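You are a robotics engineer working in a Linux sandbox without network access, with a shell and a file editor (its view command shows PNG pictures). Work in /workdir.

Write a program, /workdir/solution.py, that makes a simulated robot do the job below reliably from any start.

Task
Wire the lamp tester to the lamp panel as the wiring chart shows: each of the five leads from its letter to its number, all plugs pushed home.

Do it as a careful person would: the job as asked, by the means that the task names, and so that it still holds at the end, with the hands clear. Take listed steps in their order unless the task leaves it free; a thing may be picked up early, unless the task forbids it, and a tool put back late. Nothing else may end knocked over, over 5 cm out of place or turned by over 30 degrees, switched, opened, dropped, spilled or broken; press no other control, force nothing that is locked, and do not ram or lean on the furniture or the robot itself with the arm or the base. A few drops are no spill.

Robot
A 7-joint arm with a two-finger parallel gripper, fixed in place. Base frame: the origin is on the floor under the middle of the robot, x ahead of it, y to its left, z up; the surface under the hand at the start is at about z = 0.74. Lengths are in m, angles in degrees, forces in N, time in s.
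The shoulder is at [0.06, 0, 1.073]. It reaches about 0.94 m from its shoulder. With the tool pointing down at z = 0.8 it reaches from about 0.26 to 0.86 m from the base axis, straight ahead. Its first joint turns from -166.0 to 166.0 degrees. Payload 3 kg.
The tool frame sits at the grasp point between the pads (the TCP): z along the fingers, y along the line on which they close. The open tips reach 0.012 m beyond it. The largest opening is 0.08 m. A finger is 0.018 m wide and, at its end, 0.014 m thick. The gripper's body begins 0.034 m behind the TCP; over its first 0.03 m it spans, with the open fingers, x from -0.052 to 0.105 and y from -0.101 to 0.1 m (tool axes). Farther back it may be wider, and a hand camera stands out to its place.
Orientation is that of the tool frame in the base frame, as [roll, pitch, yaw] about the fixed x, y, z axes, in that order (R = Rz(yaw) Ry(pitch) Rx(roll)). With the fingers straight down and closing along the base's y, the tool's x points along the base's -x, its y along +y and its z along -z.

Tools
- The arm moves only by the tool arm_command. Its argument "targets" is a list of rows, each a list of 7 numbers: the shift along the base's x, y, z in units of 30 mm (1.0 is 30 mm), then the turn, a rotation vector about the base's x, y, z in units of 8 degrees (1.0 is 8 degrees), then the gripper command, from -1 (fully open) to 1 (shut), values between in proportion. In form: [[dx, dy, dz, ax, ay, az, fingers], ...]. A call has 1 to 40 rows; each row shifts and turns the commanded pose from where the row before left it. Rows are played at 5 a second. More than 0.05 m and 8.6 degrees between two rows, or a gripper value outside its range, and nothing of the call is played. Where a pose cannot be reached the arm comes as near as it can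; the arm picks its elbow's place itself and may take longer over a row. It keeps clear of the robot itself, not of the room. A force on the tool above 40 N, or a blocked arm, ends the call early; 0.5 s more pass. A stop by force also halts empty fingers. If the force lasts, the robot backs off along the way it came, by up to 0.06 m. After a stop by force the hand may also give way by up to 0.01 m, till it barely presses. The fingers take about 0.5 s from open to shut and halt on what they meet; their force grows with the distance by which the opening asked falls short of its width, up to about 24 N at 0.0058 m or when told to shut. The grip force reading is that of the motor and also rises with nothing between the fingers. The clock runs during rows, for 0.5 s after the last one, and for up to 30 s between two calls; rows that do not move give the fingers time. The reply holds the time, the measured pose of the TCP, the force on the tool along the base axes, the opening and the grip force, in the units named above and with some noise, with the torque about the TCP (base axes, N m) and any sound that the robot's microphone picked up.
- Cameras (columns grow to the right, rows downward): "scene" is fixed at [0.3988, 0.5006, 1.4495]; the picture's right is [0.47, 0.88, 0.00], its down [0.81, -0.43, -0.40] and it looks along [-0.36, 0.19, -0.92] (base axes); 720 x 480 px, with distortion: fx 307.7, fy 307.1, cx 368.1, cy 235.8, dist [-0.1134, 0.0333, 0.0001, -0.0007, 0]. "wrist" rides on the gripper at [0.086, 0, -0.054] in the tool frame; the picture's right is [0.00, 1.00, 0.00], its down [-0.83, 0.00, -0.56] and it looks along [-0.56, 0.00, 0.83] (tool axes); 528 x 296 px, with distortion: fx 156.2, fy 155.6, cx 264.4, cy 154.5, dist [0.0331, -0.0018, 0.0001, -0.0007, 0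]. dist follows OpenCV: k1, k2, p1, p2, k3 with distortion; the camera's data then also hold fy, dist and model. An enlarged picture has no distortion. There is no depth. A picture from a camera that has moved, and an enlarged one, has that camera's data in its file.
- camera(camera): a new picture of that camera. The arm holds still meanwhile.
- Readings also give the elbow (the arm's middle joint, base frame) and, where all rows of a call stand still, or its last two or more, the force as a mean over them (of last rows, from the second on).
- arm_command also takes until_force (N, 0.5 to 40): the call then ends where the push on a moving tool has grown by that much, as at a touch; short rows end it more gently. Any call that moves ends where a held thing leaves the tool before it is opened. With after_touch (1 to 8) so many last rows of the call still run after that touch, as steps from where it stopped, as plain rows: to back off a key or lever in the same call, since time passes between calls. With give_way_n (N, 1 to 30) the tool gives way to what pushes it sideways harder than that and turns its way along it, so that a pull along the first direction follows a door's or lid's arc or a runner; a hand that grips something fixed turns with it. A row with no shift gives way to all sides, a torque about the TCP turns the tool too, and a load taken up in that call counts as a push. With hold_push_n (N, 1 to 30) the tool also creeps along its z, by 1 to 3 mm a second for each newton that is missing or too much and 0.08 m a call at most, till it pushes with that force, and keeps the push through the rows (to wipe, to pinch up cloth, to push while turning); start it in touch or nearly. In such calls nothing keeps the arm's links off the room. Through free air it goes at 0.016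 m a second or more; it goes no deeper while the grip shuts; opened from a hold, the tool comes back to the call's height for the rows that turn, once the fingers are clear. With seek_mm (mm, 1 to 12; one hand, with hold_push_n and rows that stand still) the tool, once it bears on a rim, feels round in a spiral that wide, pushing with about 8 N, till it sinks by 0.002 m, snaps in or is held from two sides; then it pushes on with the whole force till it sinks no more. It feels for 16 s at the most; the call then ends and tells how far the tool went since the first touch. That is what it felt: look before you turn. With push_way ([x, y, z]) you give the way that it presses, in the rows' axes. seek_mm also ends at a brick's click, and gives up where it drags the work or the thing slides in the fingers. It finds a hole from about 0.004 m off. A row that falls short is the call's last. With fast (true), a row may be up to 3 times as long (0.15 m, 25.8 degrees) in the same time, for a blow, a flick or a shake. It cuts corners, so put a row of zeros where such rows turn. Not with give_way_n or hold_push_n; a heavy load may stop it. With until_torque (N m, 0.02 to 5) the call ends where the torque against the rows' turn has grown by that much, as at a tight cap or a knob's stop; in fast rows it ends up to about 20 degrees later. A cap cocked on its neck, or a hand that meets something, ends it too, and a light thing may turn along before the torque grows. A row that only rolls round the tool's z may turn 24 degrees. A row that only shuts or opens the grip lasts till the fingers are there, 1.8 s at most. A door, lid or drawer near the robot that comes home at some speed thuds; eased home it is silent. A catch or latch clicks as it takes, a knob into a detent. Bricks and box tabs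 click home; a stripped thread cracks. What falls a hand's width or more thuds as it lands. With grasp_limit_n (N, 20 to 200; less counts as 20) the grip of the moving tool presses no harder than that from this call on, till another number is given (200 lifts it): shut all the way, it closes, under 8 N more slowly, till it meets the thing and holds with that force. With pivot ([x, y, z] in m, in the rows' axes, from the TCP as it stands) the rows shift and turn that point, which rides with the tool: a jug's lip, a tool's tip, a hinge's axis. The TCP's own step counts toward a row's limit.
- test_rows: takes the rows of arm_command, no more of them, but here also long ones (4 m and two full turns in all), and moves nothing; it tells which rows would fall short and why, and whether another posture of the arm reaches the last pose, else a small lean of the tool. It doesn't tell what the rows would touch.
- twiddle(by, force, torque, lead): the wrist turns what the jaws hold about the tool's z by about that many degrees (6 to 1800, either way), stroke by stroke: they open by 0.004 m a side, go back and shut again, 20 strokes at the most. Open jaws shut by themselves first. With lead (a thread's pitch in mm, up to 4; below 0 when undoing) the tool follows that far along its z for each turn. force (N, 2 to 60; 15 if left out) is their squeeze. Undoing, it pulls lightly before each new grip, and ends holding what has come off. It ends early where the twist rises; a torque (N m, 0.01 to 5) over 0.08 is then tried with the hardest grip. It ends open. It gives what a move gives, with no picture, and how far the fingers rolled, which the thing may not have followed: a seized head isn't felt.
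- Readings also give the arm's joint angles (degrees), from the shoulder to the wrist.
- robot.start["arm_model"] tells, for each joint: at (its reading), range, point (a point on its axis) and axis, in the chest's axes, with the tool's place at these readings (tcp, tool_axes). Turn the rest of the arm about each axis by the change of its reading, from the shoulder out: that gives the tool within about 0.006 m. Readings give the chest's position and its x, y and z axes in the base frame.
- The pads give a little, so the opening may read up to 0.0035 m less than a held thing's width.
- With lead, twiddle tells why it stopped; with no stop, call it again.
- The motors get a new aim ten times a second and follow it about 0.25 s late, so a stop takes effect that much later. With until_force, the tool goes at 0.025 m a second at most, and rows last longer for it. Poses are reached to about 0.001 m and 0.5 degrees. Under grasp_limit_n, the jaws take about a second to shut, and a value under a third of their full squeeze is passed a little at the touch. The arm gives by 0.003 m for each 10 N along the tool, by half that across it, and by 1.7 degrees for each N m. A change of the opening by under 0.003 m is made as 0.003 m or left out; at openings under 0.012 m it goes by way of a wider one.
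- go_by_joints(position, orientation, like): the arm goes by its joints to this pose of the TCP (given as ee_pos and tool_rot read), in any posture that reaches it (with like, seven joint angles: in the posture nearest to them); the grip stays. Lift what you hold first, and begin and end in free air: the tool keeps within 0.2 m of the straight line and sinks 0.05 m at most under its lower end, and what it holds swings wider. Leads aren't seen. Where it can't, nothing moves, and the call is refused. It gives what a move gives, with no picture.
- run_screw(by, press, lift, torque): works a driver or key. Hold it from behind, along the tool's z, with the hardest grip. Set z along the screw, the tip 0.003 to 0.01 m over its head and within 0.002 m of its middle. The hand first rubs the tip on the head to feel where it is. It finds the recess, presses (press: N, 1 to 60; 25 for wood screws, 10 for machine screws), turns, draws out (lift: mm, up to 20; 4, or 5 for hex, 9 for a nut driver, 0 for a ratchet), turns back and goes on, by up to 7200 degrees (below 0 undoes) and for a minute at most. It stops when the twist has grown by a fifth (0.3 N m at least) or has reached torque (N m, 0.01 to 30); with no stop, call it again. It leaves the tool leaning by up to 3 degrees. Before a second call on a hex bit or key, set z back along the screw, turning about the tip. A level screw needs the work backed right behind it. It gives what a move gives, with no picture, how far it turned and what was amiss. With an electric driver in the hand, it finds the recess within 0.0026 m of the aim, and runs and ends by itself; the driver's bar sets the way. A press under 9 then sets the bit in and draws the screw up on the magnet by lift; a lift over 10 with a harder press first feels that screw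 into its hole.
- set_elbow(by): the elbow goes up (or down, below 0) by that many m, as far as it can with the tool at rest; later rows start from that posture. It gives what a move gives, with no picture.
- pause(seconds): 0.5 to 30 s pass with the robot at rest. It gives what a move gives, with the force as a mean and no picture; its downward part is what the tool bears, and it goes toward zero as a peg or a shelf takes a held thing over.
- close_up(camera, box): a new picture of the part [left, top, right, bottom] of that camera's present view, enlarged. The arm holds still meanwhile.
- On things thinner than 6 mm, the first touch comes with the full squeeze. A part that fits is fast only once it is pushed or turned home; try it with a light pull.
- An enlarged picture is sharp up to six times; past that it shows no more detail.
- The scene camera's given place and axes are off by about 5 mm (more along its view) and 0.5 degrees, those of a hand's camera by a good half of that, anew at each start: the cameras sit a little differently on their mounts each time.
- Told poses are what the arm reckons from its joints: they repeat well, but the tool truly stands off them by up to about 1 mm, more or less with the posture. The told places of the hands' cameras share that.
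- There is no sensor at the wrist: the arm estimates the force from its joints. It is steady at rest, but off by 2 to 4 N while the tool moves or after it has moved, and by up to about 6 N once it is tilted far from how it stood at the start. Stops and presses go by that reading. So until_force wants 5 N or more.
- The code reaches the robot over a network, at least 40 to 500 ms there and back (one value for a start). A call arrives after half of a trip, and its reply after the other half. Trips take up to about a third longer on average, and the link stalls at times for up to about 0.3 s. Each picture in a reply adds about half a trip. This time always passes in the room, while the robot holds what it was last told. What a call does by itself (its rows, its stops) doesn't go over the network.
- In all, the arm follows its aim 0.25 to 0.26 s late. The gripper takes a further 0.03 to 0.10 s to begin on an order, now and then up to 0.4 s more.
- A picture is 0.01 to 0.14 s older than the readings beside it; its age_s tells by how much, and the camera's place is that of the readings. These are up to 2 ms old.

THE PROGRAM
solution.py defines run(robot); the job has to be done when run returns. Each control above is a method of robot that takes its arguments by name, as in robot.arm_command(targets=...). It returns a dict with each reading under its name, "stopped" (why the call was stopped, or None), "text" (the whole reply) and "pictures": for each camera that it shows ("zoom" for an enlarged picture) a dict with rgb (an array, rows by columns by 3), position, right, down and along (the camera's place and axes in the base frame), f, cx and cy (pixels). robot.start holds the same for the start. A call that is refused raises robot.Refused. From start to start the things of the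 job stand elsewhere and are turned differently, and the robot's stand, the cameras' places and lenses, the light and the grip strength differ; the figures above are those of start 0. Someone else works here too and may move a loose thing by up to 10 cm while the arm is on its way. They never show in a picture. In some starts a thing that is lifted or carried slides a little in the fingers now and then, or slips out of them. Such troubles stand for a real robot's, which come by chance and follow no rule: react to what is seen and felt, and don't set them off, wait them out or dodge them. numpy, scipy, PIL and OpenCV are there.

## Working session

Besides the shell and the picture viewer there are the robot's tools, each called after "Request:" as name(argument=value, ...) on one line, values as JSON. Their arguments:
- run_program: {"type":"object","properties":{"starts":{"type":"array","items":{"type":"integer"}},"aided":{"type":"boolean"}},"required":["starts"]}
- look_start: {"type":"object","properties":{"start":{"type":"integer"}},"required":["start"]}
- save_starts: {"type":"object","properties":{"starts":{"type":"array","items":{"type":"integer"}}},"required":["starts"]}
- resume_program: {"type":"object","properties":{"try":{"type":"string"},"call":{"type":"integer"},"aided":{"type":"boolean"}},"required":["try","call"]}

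Start 0 reads:
clock: 0.0
ee_pos: [0.0335, 0.5163, 1.0789]
tool_rot: [-180.0, 0.0, -180.0]
ft_force: [0.0, 0.0, 0.0]
ft_torque: [0.0, 0.0, 0.0]
width: 0.08
grasp_force: 0.1
joint angles: [62.8, -6.3, 29.3, 123.8, 3.5, 61.8, 90.3]
elbow: [0.0409, 0.0509, 1.3948]
chest position: [0.0, 0.0, 1.0729]
chest axes: [[1.0, 0.0002, 0.0], [-0.0002, 1.0, 0.0], [0.0, 0.0, 1.0]]
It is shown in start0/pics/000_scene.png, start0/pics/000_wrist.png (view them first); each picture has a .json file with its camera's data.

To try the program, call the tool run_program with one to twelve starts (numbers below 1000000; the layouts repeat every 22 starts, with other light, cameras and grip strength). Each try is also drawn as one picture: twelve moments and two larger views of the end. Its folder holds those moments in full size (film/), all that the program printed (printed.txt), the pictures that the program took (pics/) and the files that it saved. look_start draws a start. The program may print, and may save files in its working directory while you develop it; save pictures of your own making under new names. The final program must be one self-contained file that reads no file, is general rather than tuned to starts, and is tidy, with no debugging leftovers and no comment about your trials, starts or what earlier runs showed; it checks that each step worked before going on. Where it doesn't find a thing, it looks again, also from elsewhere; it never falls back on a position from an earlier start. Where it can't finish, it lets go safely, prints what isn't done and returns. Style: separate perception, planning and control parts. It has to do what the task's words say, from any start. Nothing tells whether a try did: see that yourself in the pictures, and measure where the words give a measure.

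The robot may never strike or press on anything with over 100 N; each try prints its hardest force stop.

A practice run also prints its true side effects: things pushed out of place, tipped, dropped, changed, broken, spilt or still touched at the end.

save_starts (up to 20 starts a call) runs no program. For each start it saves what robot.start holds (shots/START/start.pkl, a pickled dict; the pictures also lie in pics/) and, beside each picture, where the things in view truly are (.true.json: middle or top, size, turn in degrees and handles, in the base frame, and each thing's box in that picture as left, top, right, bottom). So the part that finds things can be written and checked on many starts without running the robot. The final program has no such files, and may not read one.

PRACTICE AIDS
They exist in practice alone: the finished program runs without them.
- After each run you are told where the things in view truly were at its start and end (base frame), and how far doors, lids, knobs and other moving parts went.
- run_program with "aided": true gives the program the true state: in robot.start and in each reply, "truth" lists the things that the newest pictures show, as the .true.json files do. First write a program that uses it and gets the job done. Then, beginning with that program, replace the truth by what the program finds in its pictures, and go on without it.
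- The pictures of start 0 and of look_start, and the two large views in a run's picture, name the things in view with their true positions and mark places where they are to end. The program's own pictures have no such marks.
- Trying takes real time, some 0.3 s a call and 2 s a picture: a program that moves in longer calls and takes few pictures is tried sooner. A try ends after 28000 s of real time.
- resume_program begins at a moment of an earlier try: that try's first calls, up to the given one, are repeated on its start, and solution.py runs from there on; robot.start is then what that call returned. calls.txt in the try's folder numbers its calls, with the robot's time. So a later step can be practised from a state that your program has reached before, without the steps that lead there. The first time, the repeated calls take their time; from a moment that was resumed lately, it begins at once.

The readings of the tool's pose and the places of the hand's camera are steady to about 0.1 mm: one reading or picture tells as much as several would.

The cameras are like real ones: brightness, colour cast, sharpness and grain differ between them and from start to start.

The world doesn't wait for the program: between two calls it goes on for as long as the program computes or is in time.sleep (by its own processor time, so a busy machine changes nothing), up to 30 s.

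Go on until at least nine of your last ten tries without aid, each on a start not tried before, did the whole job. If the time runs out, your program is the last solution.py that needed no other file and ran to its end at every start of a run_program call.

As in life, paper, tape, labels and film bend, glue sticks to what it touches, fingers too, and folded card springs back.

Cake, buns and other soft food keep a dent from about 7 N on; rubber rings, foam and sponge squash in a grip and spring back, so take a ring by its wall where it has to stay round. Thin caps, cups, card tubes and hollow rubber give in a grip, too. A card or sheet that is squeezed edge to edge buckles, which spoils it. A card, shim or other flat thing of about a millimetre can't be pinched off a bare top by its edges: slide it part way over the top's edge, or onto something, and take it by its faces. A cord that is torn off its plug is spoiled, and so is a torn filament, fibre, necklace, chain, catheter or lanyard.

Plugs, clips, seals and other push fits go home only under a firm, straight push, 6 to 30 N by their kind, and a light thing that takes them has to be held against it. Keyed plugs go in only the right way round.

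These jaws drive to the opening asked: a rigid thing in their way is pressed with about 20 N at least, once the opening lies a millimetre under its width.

```bash
cd /workdir; ls -laR . | head -50; cat start0/pics/*.json; nproc; free -g; python3 -V; pip list 2>/dev/null
```

```text
.:
total 16
drwxr-xr-x  4 agent agent 4096 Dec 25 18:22 .
drwxr-xr-x 22 root  root  4096 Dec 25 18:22 ..
drwxr-xr-x  2 agent agent 4096 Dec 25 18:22 pics
drwxr-xr-x  3 agent agent 4096 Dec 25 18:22 start0

./pics:
total 8
drwxr-xr-x 2 agent agent 4096 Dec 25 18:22 .
drwxr-xr-x 4 agent agent 4096 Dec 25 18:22 ..

./start0:
total 12
drwxr-xr-x 3 agent agent 4096 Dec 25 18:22 .
drwxr-xr-x 4 agent agent 4096 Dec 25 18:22 ..
drwxr-xr-x 2 agent agent 4096 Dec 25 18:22 pics

./start0/pics:
total 864
drwxr-xr-x 2 agent agent   4096 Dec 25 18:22 .
drwxr-xr-x 3 agent agent   4096 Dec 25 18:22 ..
-rw-r--r-- 1 agent agent    276 Jan  1  1970 000_scene.json
-rw-r--r-- 1 agent agent 608893 Jan  1  1970 000_scene.png
-rw-r--r-- 1 agent agent    276 Jan  1  1970 000_wrist.json
-rw-r--r-- 1 agent agent 255522 Jan  1  1970 000_wrist.png
{"position": [0.3988, 0.5006, 1.4495], "right": [0.4658, 0.8849, 0.0], "down": [0.8102, -0.4265, -0.4022], "along": [-0.3559, 0.1873, -0.9156], "f": 307.7, "cx": 368.1, "cy": 235.8, "fy": 307.1, "dist": [-0.1134, 0.0333, 0.0001, -0.0007, 0], "model": "radial", "age_s": 0.068}{"position": [-0.0525, 0.5161, 1.1324], "right": [0.0003, 1.0, -0.0026], "down": [0.8269, 0.0012, 0.5624], "along": [0.5624, -0.0023, -0.8269], "f": 156.2, "cx": 264.4, "cy": 154.5, "fy": 155.6, "dist": [0.0331, -0.0018, 0.0001, -0.0007, 0], "model": "radial", "age_s": 0.096}2
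               total        used        free      shared  buff/cache   available
Mem:               3           0           3           0           0           3
Swap:              0           0           0
Python 3.13.15
```

View /workdir/start0/pics/000_scene.png

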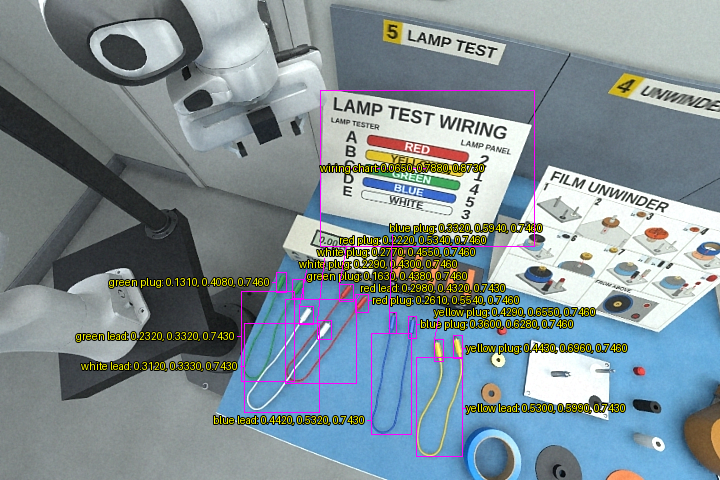

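View /workdir/start0/pics/000_wrist.png

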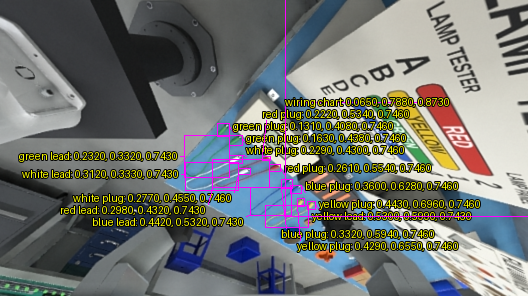

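Request:
save_starts(starts=[0,1,2,3,4,5,6,7,8,9,10,11])

```text
shots/0: start.pkl, pics/000_scene.true.json, pics/000_wrist.true.json
shots/1: start.pkl, pics/000_scene.true.json, pics/000_wrist.true.json
shots/2: start.pkl, pics/000_scene.true.json, pics/000_wrist.true.json
shots/3: start.pkl, pics/000_scene.true.json, pics/000_wrist.true.json
shots/4: start.pkl, pics/000_scene.true.json, pics/000_wrist.true.json
shots/5: start.pkl, pics/000_scene.true.json, pics/000_wrist.true.json
shots/6: start.pkl, pics/000_scene.true.json, pics/000_wrist.true.json
shots/7: start.pkl, pics/000_scene.true.json, pics/000_wrist.true.json
shots/8: start.pkl, pics/000_scene.true.json, pics/000_wrist.true.json
shots/9: start.pkl, pics/000_scene.true.json, pics/000_wrist.true.json
shots/10: start.pkl, pics/000_scene.true.json, pics/000_wrist.true.json
shots/11: start.pkl, pics/000_scene.true.json, pics/000_wrist.true.json
```

Request:
look_start(start=1)

```text
clock: 0.0
ee_pos: [0.3883, 0.4036, 1.0553]
tool_rot: [-180.0, 0.0, 180.0]
ft_force: [0.0, 0.0, 0.0]
ft_torque: [0.0, 0.0, 0.0]
width: 0.0801
grasp_force: 0.1
joint angles: [50.5, -3.7, 0.3, 125.4, 0.0, 58.3, 50.9]
elbow: [0.0991, 0.0479, 1.394]
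chest position: [-0.0001, 0.0, 1.0729]
chest axes: [[1.0, 0.0, 0.0], [0.0, 1.0, 0.0], [0.0, 0.0, 1.0]]
pictures: runs/002_start1/pics/000_scene.png, runs/002_start1/pics/000_wrist.png
```

```bash
cd /workdir; ls -R shots/0 runs; cat shots/0/pics/000_scene.true.json; echo; python3 -c "
import pickle
d=pickle.load(open('shots/0/start.pkl','rb'))
for k,v in d.items():
    if k=='pictures':
        for c,p in v.items(): print(c,{a:(b.shape if a=='rgb' else b) for a,b in p.items()})
    else: print(k,v)
"; python3 -c "import cv2,scipy,numpy,PIL;print(cv2.__version__,scipy.__version__,numpy.__version__,PIL.__version__)"; fc-list | head
```

```text
runs:
002_start1

runs/002_start1:
pics

runs/002_start1/pics:
000_scene.json
000_scene.png
000_wrist.json
000_wrist.png

shots/0:
pics
start.pkl

shots/0/pics:
000_scene.json
000_scene.png
000_scene.true.json
000_wrist.json
000_wrist.png
000_wrist.true.json
{"time_s": 0.0, "things": [{"name": "green lead", "centre": [0.232, 0.332, 0.743], "corners": [[0.283, 0.261, 0.742], [0.304, 0.281, 0.742], [0.176, 0.42, 0.746], [0.147, 0.393, 0.746]], "top_z": 0.746, "box": [241, 291, 294, 381]}, {"name": "green plug", "centre": [0.131, 0.408, 0.746], "size": [0.012, 0.012, 0.048], "yaw": -135.0, "tilt": 90, "foot_top_z": [0.74, 0.752], "box": [276, 272, 286, 292]}, {"name": "green plug", "centre": [0.163, 0.438, 0.746], "size": [0.012, 0.012, 0.048], "yaw": -144.0, "tilt": 90, "foot_top_z": [0.74, 0.752], "box": [292, 279, 303, 298]}, {"name": "white lead", "centre": [0.312, 0.333, 0.743], "corners": [[0.363, 0.261, 0.742], [0.288, 0.436, 0.746], [0.24, 0.412, 0.746], [0.336, 0.249, 0.742]], "top_z": 0.746, "box": [244, 323, 319, 412]}, {"name": "white plug", "centre": [0.229, 0.43, 0.746], "size": [0.012, 0.012, 0.048], "yaw": -149.0, "tilt":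 90, "foot_top_z": [0.74, 0.752], "box": [299, 306, 313, 324]}, {"name": "white plug", "centre": [0.277, 0.455, 0.746], "size": [0.012, 0.012, 0.048], "yaw": -151.0, "tilt": 90, "foot_top_z": [0.74, 0.752], "box": [317, 320, 331, 339]}, {"name": "red lead", "centre": [0.298, 0.432, 0.743], "corners": [[0.349, 0.36, 0.742], [0.271, 0.534, 0.746], [0.232, 0.515, 0.746], [0.32, 0.345, 0.742]], "top_z": 0.746, "box": [285, 299, 356, 383]}, {"name": "red plug", "centre": [0.222, 0.534, 0.746], "size": [0.012, 0.012, 0.048], "yaw": -153.0, "tilt": 90, "foot_top_z": [0.74, 0.752], "box": [339, 284, 353, 301]}, {"name": "red plug", "centre": [0.261, 0.554, 0.746], "size": [0.012, 0.012, 0.048], "yaw": -154.0, "tilt": 90, "foot_top_z": [0.74, 0.752], "box": [355, 294, 368, 312]}, {"name": "blue lead", "centre": [0.442, 0.532, 0.743], "corners": [[0.498, 0.462, 0.742], [0.518, 0.49, 0.742], [0.377, 0.615, 0.746], [0.349, 0.581, 0.746]], "top_z": 0.746, "box": [371, 333, 411, 434]}, {"name": "blue plug", "centre": [0.332, 0.594, 0.746], "size": [0.012, 0.012, 0.048], "yaw": -130.0, "tilt": 90, "foot_top_z": [0.74, 0.752], "box": [389, 312, 396, 333]}, {"name": "blue plug", "centre": [0.36, 0.628, 0.746], "size": [0.012, 0.012, 0.048], "yaw": -130.0, "tilt": 90, "foot_top_z": [0.74, 0.752], "box": [408, 316, 416, 338]}, {"name": "yellow lead", "centre": [0.53, 0.599, 0.743], "corners": [[0.599, 0.547, 0.742], [0.464, 0.689, 0.746], [0.45, 0.648, 0.746], [0.574, 0.524, 0.742]], "top_z": 0.746, "box": [416, 357, 462, 456]}, {"name": "yellow plug", "centre": [0.429, 0.655, 0.746], "size": [0.012, 0.012, 0.048], "yaw": -109.0, "tilt": 90, "foot_top_z": [0.74, 0.752], "box": [434, 339, 443, 361]}, {"name": "yellow plug", "centre": [0.443, 0.696, 0.746], "size": [0.012, 0.012, 0.048], "yaw":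 -109.0, "tilt": 90, "foot_top_z": [0.74, 0.752], "box": [453, 335, 462, 358]}, {"name": "wiring chart", "centre": [0.065, 0.788, 0.873], "size": [0.42, 0.193, 0.265], "yaw": 50.0, "tilt": 0, "foot_top_z": [0.74, 1.005], "box": [320, 90, 534, 246]}]}
stopped None
text clock: 0.0
ee_pos: [0.0335, 0.5163, 1.0789]
tool_rot: [-180.0, 0.0, -180.0]
ft_force: [0.0, 0.0, 0.0]
ft_torque: [0.0, 0.0, 0.0]
width: 0.08
grasp_force: 0.1
joint angles: [62.8, -6.3, 29.3, 123.8, 3.5, 61.8, 90.3]
elbow: [0.0409, 0.0509, 1.3948]
chest position: [0.0, 0.0, 1.0729]
chest axes: [[1.0, 0.0002, 0.0], [-0.0002, 1.0, 0.0], [0.0, 0.0, 1.0]]
clock 0.0
ee_pos [0.0335, 0.5163, 1.0789]
tool_rot [-180.0, 0.0, -180.0]
ft_force [0.0, 0.0, 0.0]
ft_torque [0.0, 0.0, 0.0]
width 0.08
grasp_force 0.1
joint angles [62.8, -6.3, 29.3, 123.8, 3.5, 61.8, 90.3]
elbow [0.0409, 0.0509, 1.3948]
chest position [0.0, 0.0, 1.0729]
chest axes [[1.0, 0.0002, 0.0], [-0.0002, 1.0, 0.0], [0.0, 0.0, 1.0]]
scene {'position': array([0.3988, 0.5006, 1.4495]), 'right': array([0.4658, 0.8849, 0.    ]), 'down': array([ 0.8102, -0.4265, -0.4022]), 'along': array([-0.3559,  0.1873, -0.9156]), 'f': 307.7, 'cx': 368.1, 'cy': 235.8, 'fy': 307.1, 'dist': array([-1.134e-01,  3.330e-02,  1.000e-04, -7.000e-04,  0.000e+00]), 'model': 'radial', 'age_s': 0.068, 'rgb': (480, 720, 3)}
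wrist {'position': array([-0.0525,  0.5161,  1.1324]), 'right': array([ 3.0e-04,  1.0e+00, -2.6e-03]), 'down': array([0.8269, 0.0012, 0.5624]), 'along': array([ 0.5624, -0.0023, -0.8269]), 'f': 156.2, 'cx': 264.4, 'cy': 154.5, 'fy': 155.6, 'dist': array([ 0.0331, -0.0018,  0.0001, -0.0007,  0.    ]), 'model': 'radial', 'age_s': 0.096, 'rgb': (296, 528, 3)}
arm_model {'at': [62.84, -6.33, 29.25, 123.81, 3.48, 61.8, 90.3], 'range': [[-164.0, 164.0], [-99.0, 99.0], [-164.0, 164.0], [6.0, 174.0], [-164.0, 164.0], [-33.0, 179.0], [-209.0, 119.0]], 'point': [[0.06, 0.0, 0.0], [0.06, 0.0, 0.0], [0.0441, -0.031, 0.3141], [0.0409, 0.051, 0.322], [0.034, 0.4283, 0.2129], [0.034, 0.4283, 0.2129], [0.0336, 0.5162, 0.1059]], 'axis': [[0.0, 0.0, 1.0], [-0.8897, 0.4565, 0.0], [-0.0503, -0.0981, 0.9939], [-0.998, -0.0338, -0.0539], [-0.0043, 0.881, -0.473], [-1.0, -0.0051, -0.0004], [0.0004, -0.0006, -1.0]], 'slides': [False, False, False, False, False, False, False], 'tcp': [0.0336, 0.5162, 0.0059], 'tool_axes': [[-1.0, 0.0001, -0.0004], [0.0001, 1.0, -0.0006], [0.0004, -0.0006, -1.0]]}
4.12.0 1.16.1 2.3.5 12.3.0bash: fc-list: command not found
```

```bash
cd /workdir; mkdir -p v; python3 -c "
import cv2,numpy as np
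ims=[cv2.imread(f'shots/{i}/pics/000_scene.png') for i in range(12)]
for k in range(3):
    a=ims[4*k:4*k+4]
    cv2.imwrite(f'v/m{k}.png',np.vstack([np.hstack(a[:2]),np.hstack(a[2:])]))
"
```

```text
(no output)
```

View /workdir/v/m0.png

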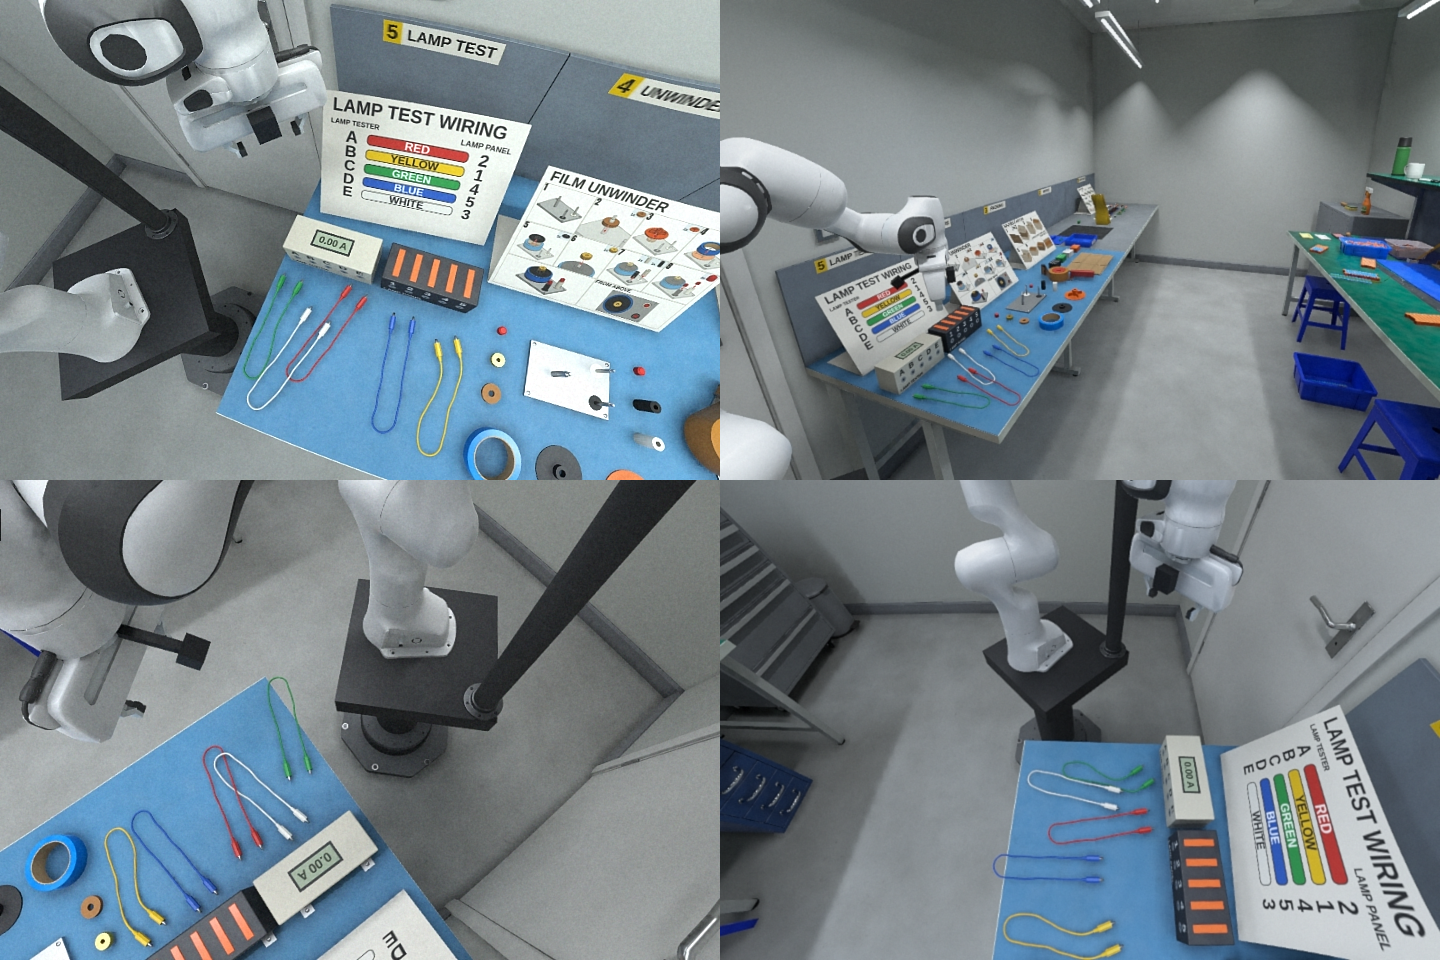

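View /workdir/v/m1.png

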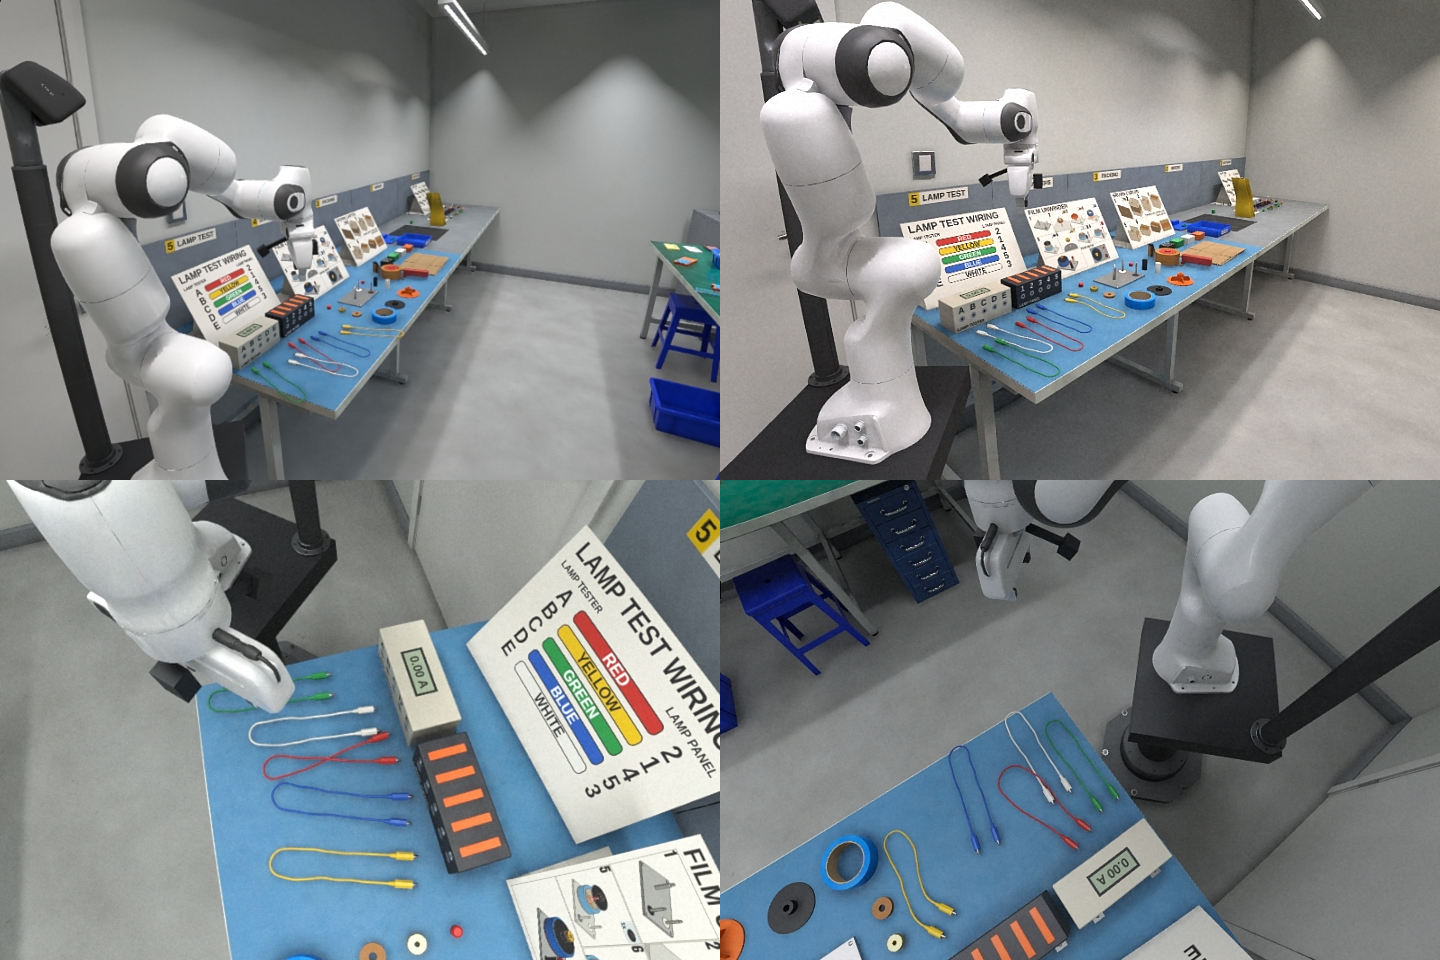

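View /workdir/v/m2.png

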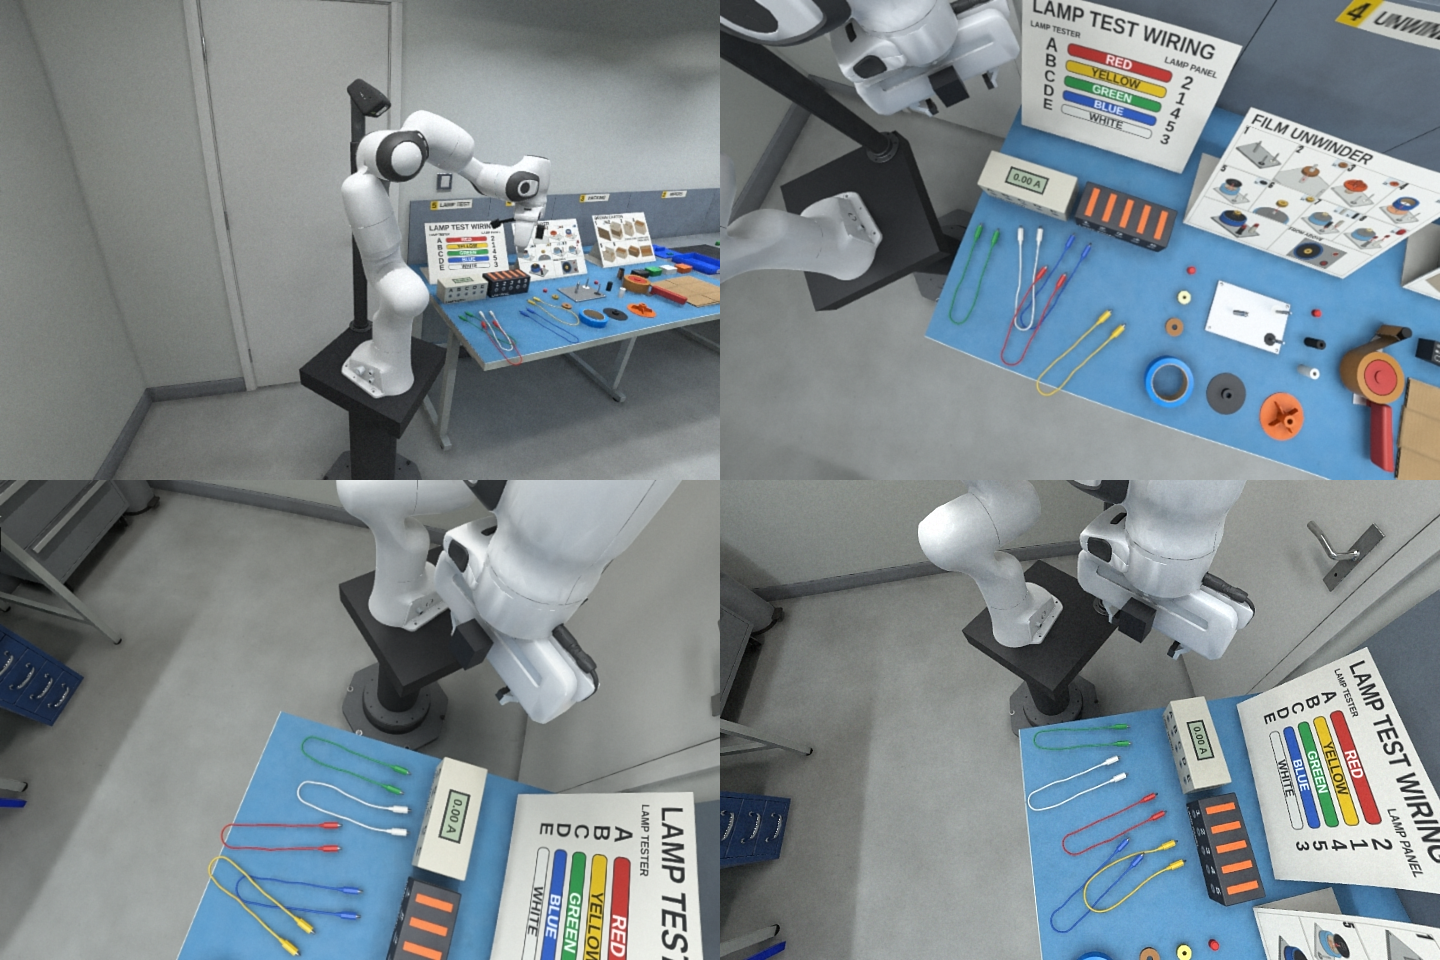

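Request:
save_starts(starts=[12,13,14,15,16,17,18,19,20,21])

```text
shots/12: start.pkl, pics/000_scene.true.json, pics/000_wrist.true.json
shots/13: start.pkl, pics/000_scene.true.json, pics/000_wrist.true.json
shots/14: start.pkl, pics/000_scene.true.json, pics/000_wrist.true.json
shots/15: start.pkl, pics/000_scene.true.json, pics/000_wrist.true.json
shots/16: start.pkl, pics/000_scene.true.json, pics/000_wrist.true.json
shots/17: start.pkl, pics/000_scene.true.json, pics/000_wrist.true.json
shots/18: start.pkl, pics/000_scene.true.json, pics/000_wrist.true.json
shots/19: start.pkl, pics/000_scene.true.json, pics/000_wrist.true.json
shots/20: start.pkl, pics/000_scene.true.json, pics/000_wrist.true.json
shots/21: start.pkl, pics/000_scene.true.json, pics/000_wrist.true.json
```

```bash
cd /workdir; python3 -c "
import cv2,numpy as np
ims=[cv2.imread(f'shots/{i}/pics/000_scene.png') for i in range(12,22)]
ims+=[ims[0]*0]*2
for k in range(3):
    a=ims[4*k:4*k+4]
    cv2.imwrite(f'v/m{k}.png',np.vstack([np.hstack(a[:2]),np.hstack(a[2:])]))
ims=[cv2.imread(f'shots/{i}/pics/000_wrist.png') for i in range(12)]
cv2.imwrite('v/w.png',np.vstack([np.hstack(ims[3*k:3*k+3]) for k in range(4)]))
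import pickle,json
for i in range(22):
    d=pickle.load(open(f'shots/{i}/start.pkl','rb'))
    s=d['pictures']['scene'];w=d['pictures']['wrist']
    t=json.load(open(f'shots/{i}/pics/000_scene.true.json'))['things']
    ch=[x for x in t if 'chart' in x['name']]
    print(i,d['ee_pos'],d['tool_rot'],d['chest position'],'scene',s['position'],s['f'],s['rgb'].shape,'wrist',np.round(w['position']-d['ee_pos'],3),w['along'],w['f'],w['rgb'].shape,[(c['centre'],c['yaw'],c['foot_top_z']) for c in ch], set(x['name'] for x in t if 'plug' not in x['name'] and 'lead' not in x['name']))
"
```

```text
0 [0.0335, 0.5163, 1.0789] [-180.0, 0.0, -180.0] [0.0, 0.0, 1.0729] scene [0.3988 0.5006 1.4495] 307.7 (480, 720, 3) wrist [-0.086 -0.     0.054] [ 0.5624 -0.0023 -0.8269] 156.2 (296, 528, 3) [([0.065, 0.788, 0.873], 50.0, [0.74, 1.005])] {'wiring chart'}
1 [0.3883, 0.4036, 1.0553] [-180.0, 0.0, 180.0] [-0.0001, 0.0, 1.0729] scene [ 0.4015 -0.497   1.4518] 330.1 (480, 720, 3) wrist [-0.087 -0.     0.054] [ 0.5625  0.001  -0.8268] 156.2 (296, 528, 3) [] set()
2 [0.336, 0.3499, 1.0987] [-179.9, 0.1, -179.9] [-0.0002, 0.0001, 1.0728] scene [0.0502 0.4988 1.4495] 352.2 (480, 720, 3) wrist [-0.086 -0.     0.054] [ 5.645e-01  2.000e-04 -8.255e-01] 156.2 (296, 528, 3) [] set()
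3 [-0.0443, 0.4055, 1.1157] [180.0, 0.1, -179.9] [0.0001, 0.0001, 1.0731] scene [0.3987 0.6486 1.4498] 299.5 (480, 720, 3) wrist [-0.086  0.     0.053] [ 5.627e-01 -3.000e-04 -8.267e-01] 156.2 (296, 528, 3) [] set()
4 [0.351, 0.3348, 1.099] [-180.0, 0.0, -180.0] [0.0001, 0.0001, 1.0731] scene [ 0.2211 -0.6467  1.4518] 376.8 (480, 720, 3) wrist [-0.086 -0.     0.054] [ 5.622e-01  2.000e-04 -8.270e-01] 156.2 (296, 528, 3) [] set()
5 [0.2945, 0.3725, 1.1133] [180.0, 0.0, 180.0] [-0.0, -0.0001, 1.073] scene [ 0.4002 -0.6466  1.2919] 395.8 (480, 720, 3) wrist [-0.087  0.     0.054] [ 0.5631 -0.0012 -0.8264] 156.2 (296, 528, 3) [] set()
6 [0.2929, 0.3935, 1.0375] [180.0, 0.0, 180.0] [0.0001, 0.0001, 1.073] scene [0.3989 0.6493 1.4495] 416.2 (480, 720, 3) wrist [-0.086 -0.     0.053] [ 5.614e-01  2.000e-04 -8.276e-01] 156.2 (296, 528, 3) [] set()
7 [0.4113, 0.079, 1.0441] [-179.9, 0.1, -179.8] [0.0, 0.0, 1.0731] scene [0.2203 0.4986 1.4495] 329.9 (480, 720, 3) wrist [-0.086 -0.     0.053] [ 0.564   0.001  -0.8258] 156.2 (296, 528, 3) [] set()
8 [0.3299, 0.3551, 1.1031] [-180.0, 0.0, -180.0] [0.0001, -0.0001, 1.0729] scene [ 0.3982 -0.6471  1.4516] 310.0 (480, 720, 3) wrist [-0.086  0.     0.054] [ 5.601e-01 -1.000e-04 -8.284e-01] 156.2 (296, 528, 3) [] set()
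9 [0.0675, 0.4535, 1.0714] [-179.9, 0.0, -179.9] [0.0001, 0.0001, 1.073] scene [0.3995 0.5003 1.4494] 306.5 (480, 720, 3) wrist [-0.086  0.     0.054] [ 5.631e-01  6.000e-04 -8.264e-01] 156.2 (296, 528, 3) [([0.029, 0.743, 0.873], 46.0, [0.74, 1.005])] {'wiring chart'}
10 [0.185, 0.3745, 1.1075] [-180.0, 0.0, -180.0] [0.0001, 0.0001, 1.0729] scene [0.3994 0.4988 1.4495] 346.5 (480, 720, 3) wrist [-0.087  0.     0.054] [ 0.5619  0.0011 -0.8272] 156.2 (296, 528, 3) [] set()
11 [0.1443, 0.4143, 1.1208] [180.0, 0.0, 180.0] [0.0001, -0.0, 1.073] scene [0.3989 0.4992 1.4495] 303.6 (480, 720, 3) wrist [-0.086  0.     0.054] [ 5.621e-01 -7.000e-04 -8.271e-01] 156.2 (296, 528, 3) [] set()
12 [0.148, 0.5238, 1.0433] [-180.0, 0.0, 180.0] [-0.0001, 0.0002, 1.0731] scene [ 0.3999 -0.4971  1.2908] 338.1 (480, 720, 3) wrist [-0.086  0.     0.054] [ 5.641e-01  4.000e-04 -8.257e-01] 156.2 (296, 528, 3) [([0.063, 0.776, 0.873], 47.0, [0.74, 1.005])] {'wiring chart'}
13 [0.2732, 0.4839, 1.0617] [180.0, 0.0, 180.0] [0.0001, 0.0002, 1.073] scene [0.3992 0.6486 1.2897] 306.3 (480, 720, 3) wrist [-0.086  0.     0.053] [ 5.626e-01 -4.000e-04 -8.268e-01] 156.2 (296, 528, 3) [] set()
14 [0.0706, 0.5379, 1.0833] [-180.0, 0.0, 180.0] [0.0001, 0.0002, 1.073] scene [ 0.4011 -0.4969  1.4513] 342.8 (480, 720, 3) wrist [-0.086  0.     0.054] [ 5.621e-01 -7.000e-04 -8.271e-01] 156.2 (296, 528, 3) [([0.084, 0.841, 0.873], 37.0, [0.74, 1.005])] {'wiring chart'}
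15 [0.0609, 0.3764, 1.0258] [180.0, -0.2, -179.9] [0.0002, -0.0001, 1.0732] scene [0.2209 0.5003 1.4494] 272.3 (480, 720, 3) wrist [-0.086 -0.     0.054] [ 0.5603  0.001  -0.8282] 156.2 (296, 528, 3) [] set()
16 [0.3887, 0.132, 1.0901] [-180.0, 0.0, -180.0] [0.0, 0.0001, 1.073] scene [0.0523 0.6486 1.4504] 343.2 (480, 720, 3) wrist [-0.086  0.     0.054] [ 0.5619 -0.0021 -0.8272] 156.2 (296, 528, 3) [] set()
17 [0.1772, 0.3705, 1.0343] [-179.9, 0.0, 180.0] [0.0, -0.0001, 1.0731] scene [ 0.2192 -0.4967  1.4518] 365.7 (480, 720, 3) wrist [-0.086 -0.     0.054] [ 5.618e-01 -4.000e-04 -8.273e-01] 156.2 (296, 528, 3) [] set()
18 [-0.033, 0.484, 1.1024] [-180.0, 0.0, -180.0] [-0.0, -0.0001, 1.0728] scene [ 0.401  -0.497   1.4513] 333.9 (480, 720, 3) wrist [-0.086  0.     0.054] [ 0.5626 -0.0009 -0.8267] 156.2 (296, 528, 3) [([-0.042, 0.82, 0.873], 40.0, [0.74, 1.005])] {'wiring chart'}
19 [0.35, 0.4369, 1.0774] [-180.0, 0.0, -180.0] [0.0, 0.0001, 1.0731] scene [0.0506 0.648  1.45  ] 349.4 (480, 720, 3) wrist [-0.086  0.     0.054] [ 5.607e-01  1.000e-04 -8.280e-01] 156.2 (296, 528, 3) [] {'brake washer'}
20 [0.3783, 0.3035, 1.1047] [180.0, 0.0, -180.0] [0.0002, 0.0001, 1.073] scene [0.0502 0.648  1.4499] 348.0 (480, 720, 3) wrist [-0.086  0.     0.054] [ 0.5622 -0.0012 -0.827 ] 156.2 (296, 528, 3) [] set()
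21 [0.3144, 0.3697, 1.0905] [-180.0, 0.0, -180.0] [0.0, -0.0001, 1.0731] scene [ 0.4011 -0.6477  1.4504] 338.5 (480, 720, 3) wrist [-0.086 -0.     0.054] [ 5.627e-01 -3.000e-04 -8.266e-01] 156.2 (296, 528, 3) [] set()
```

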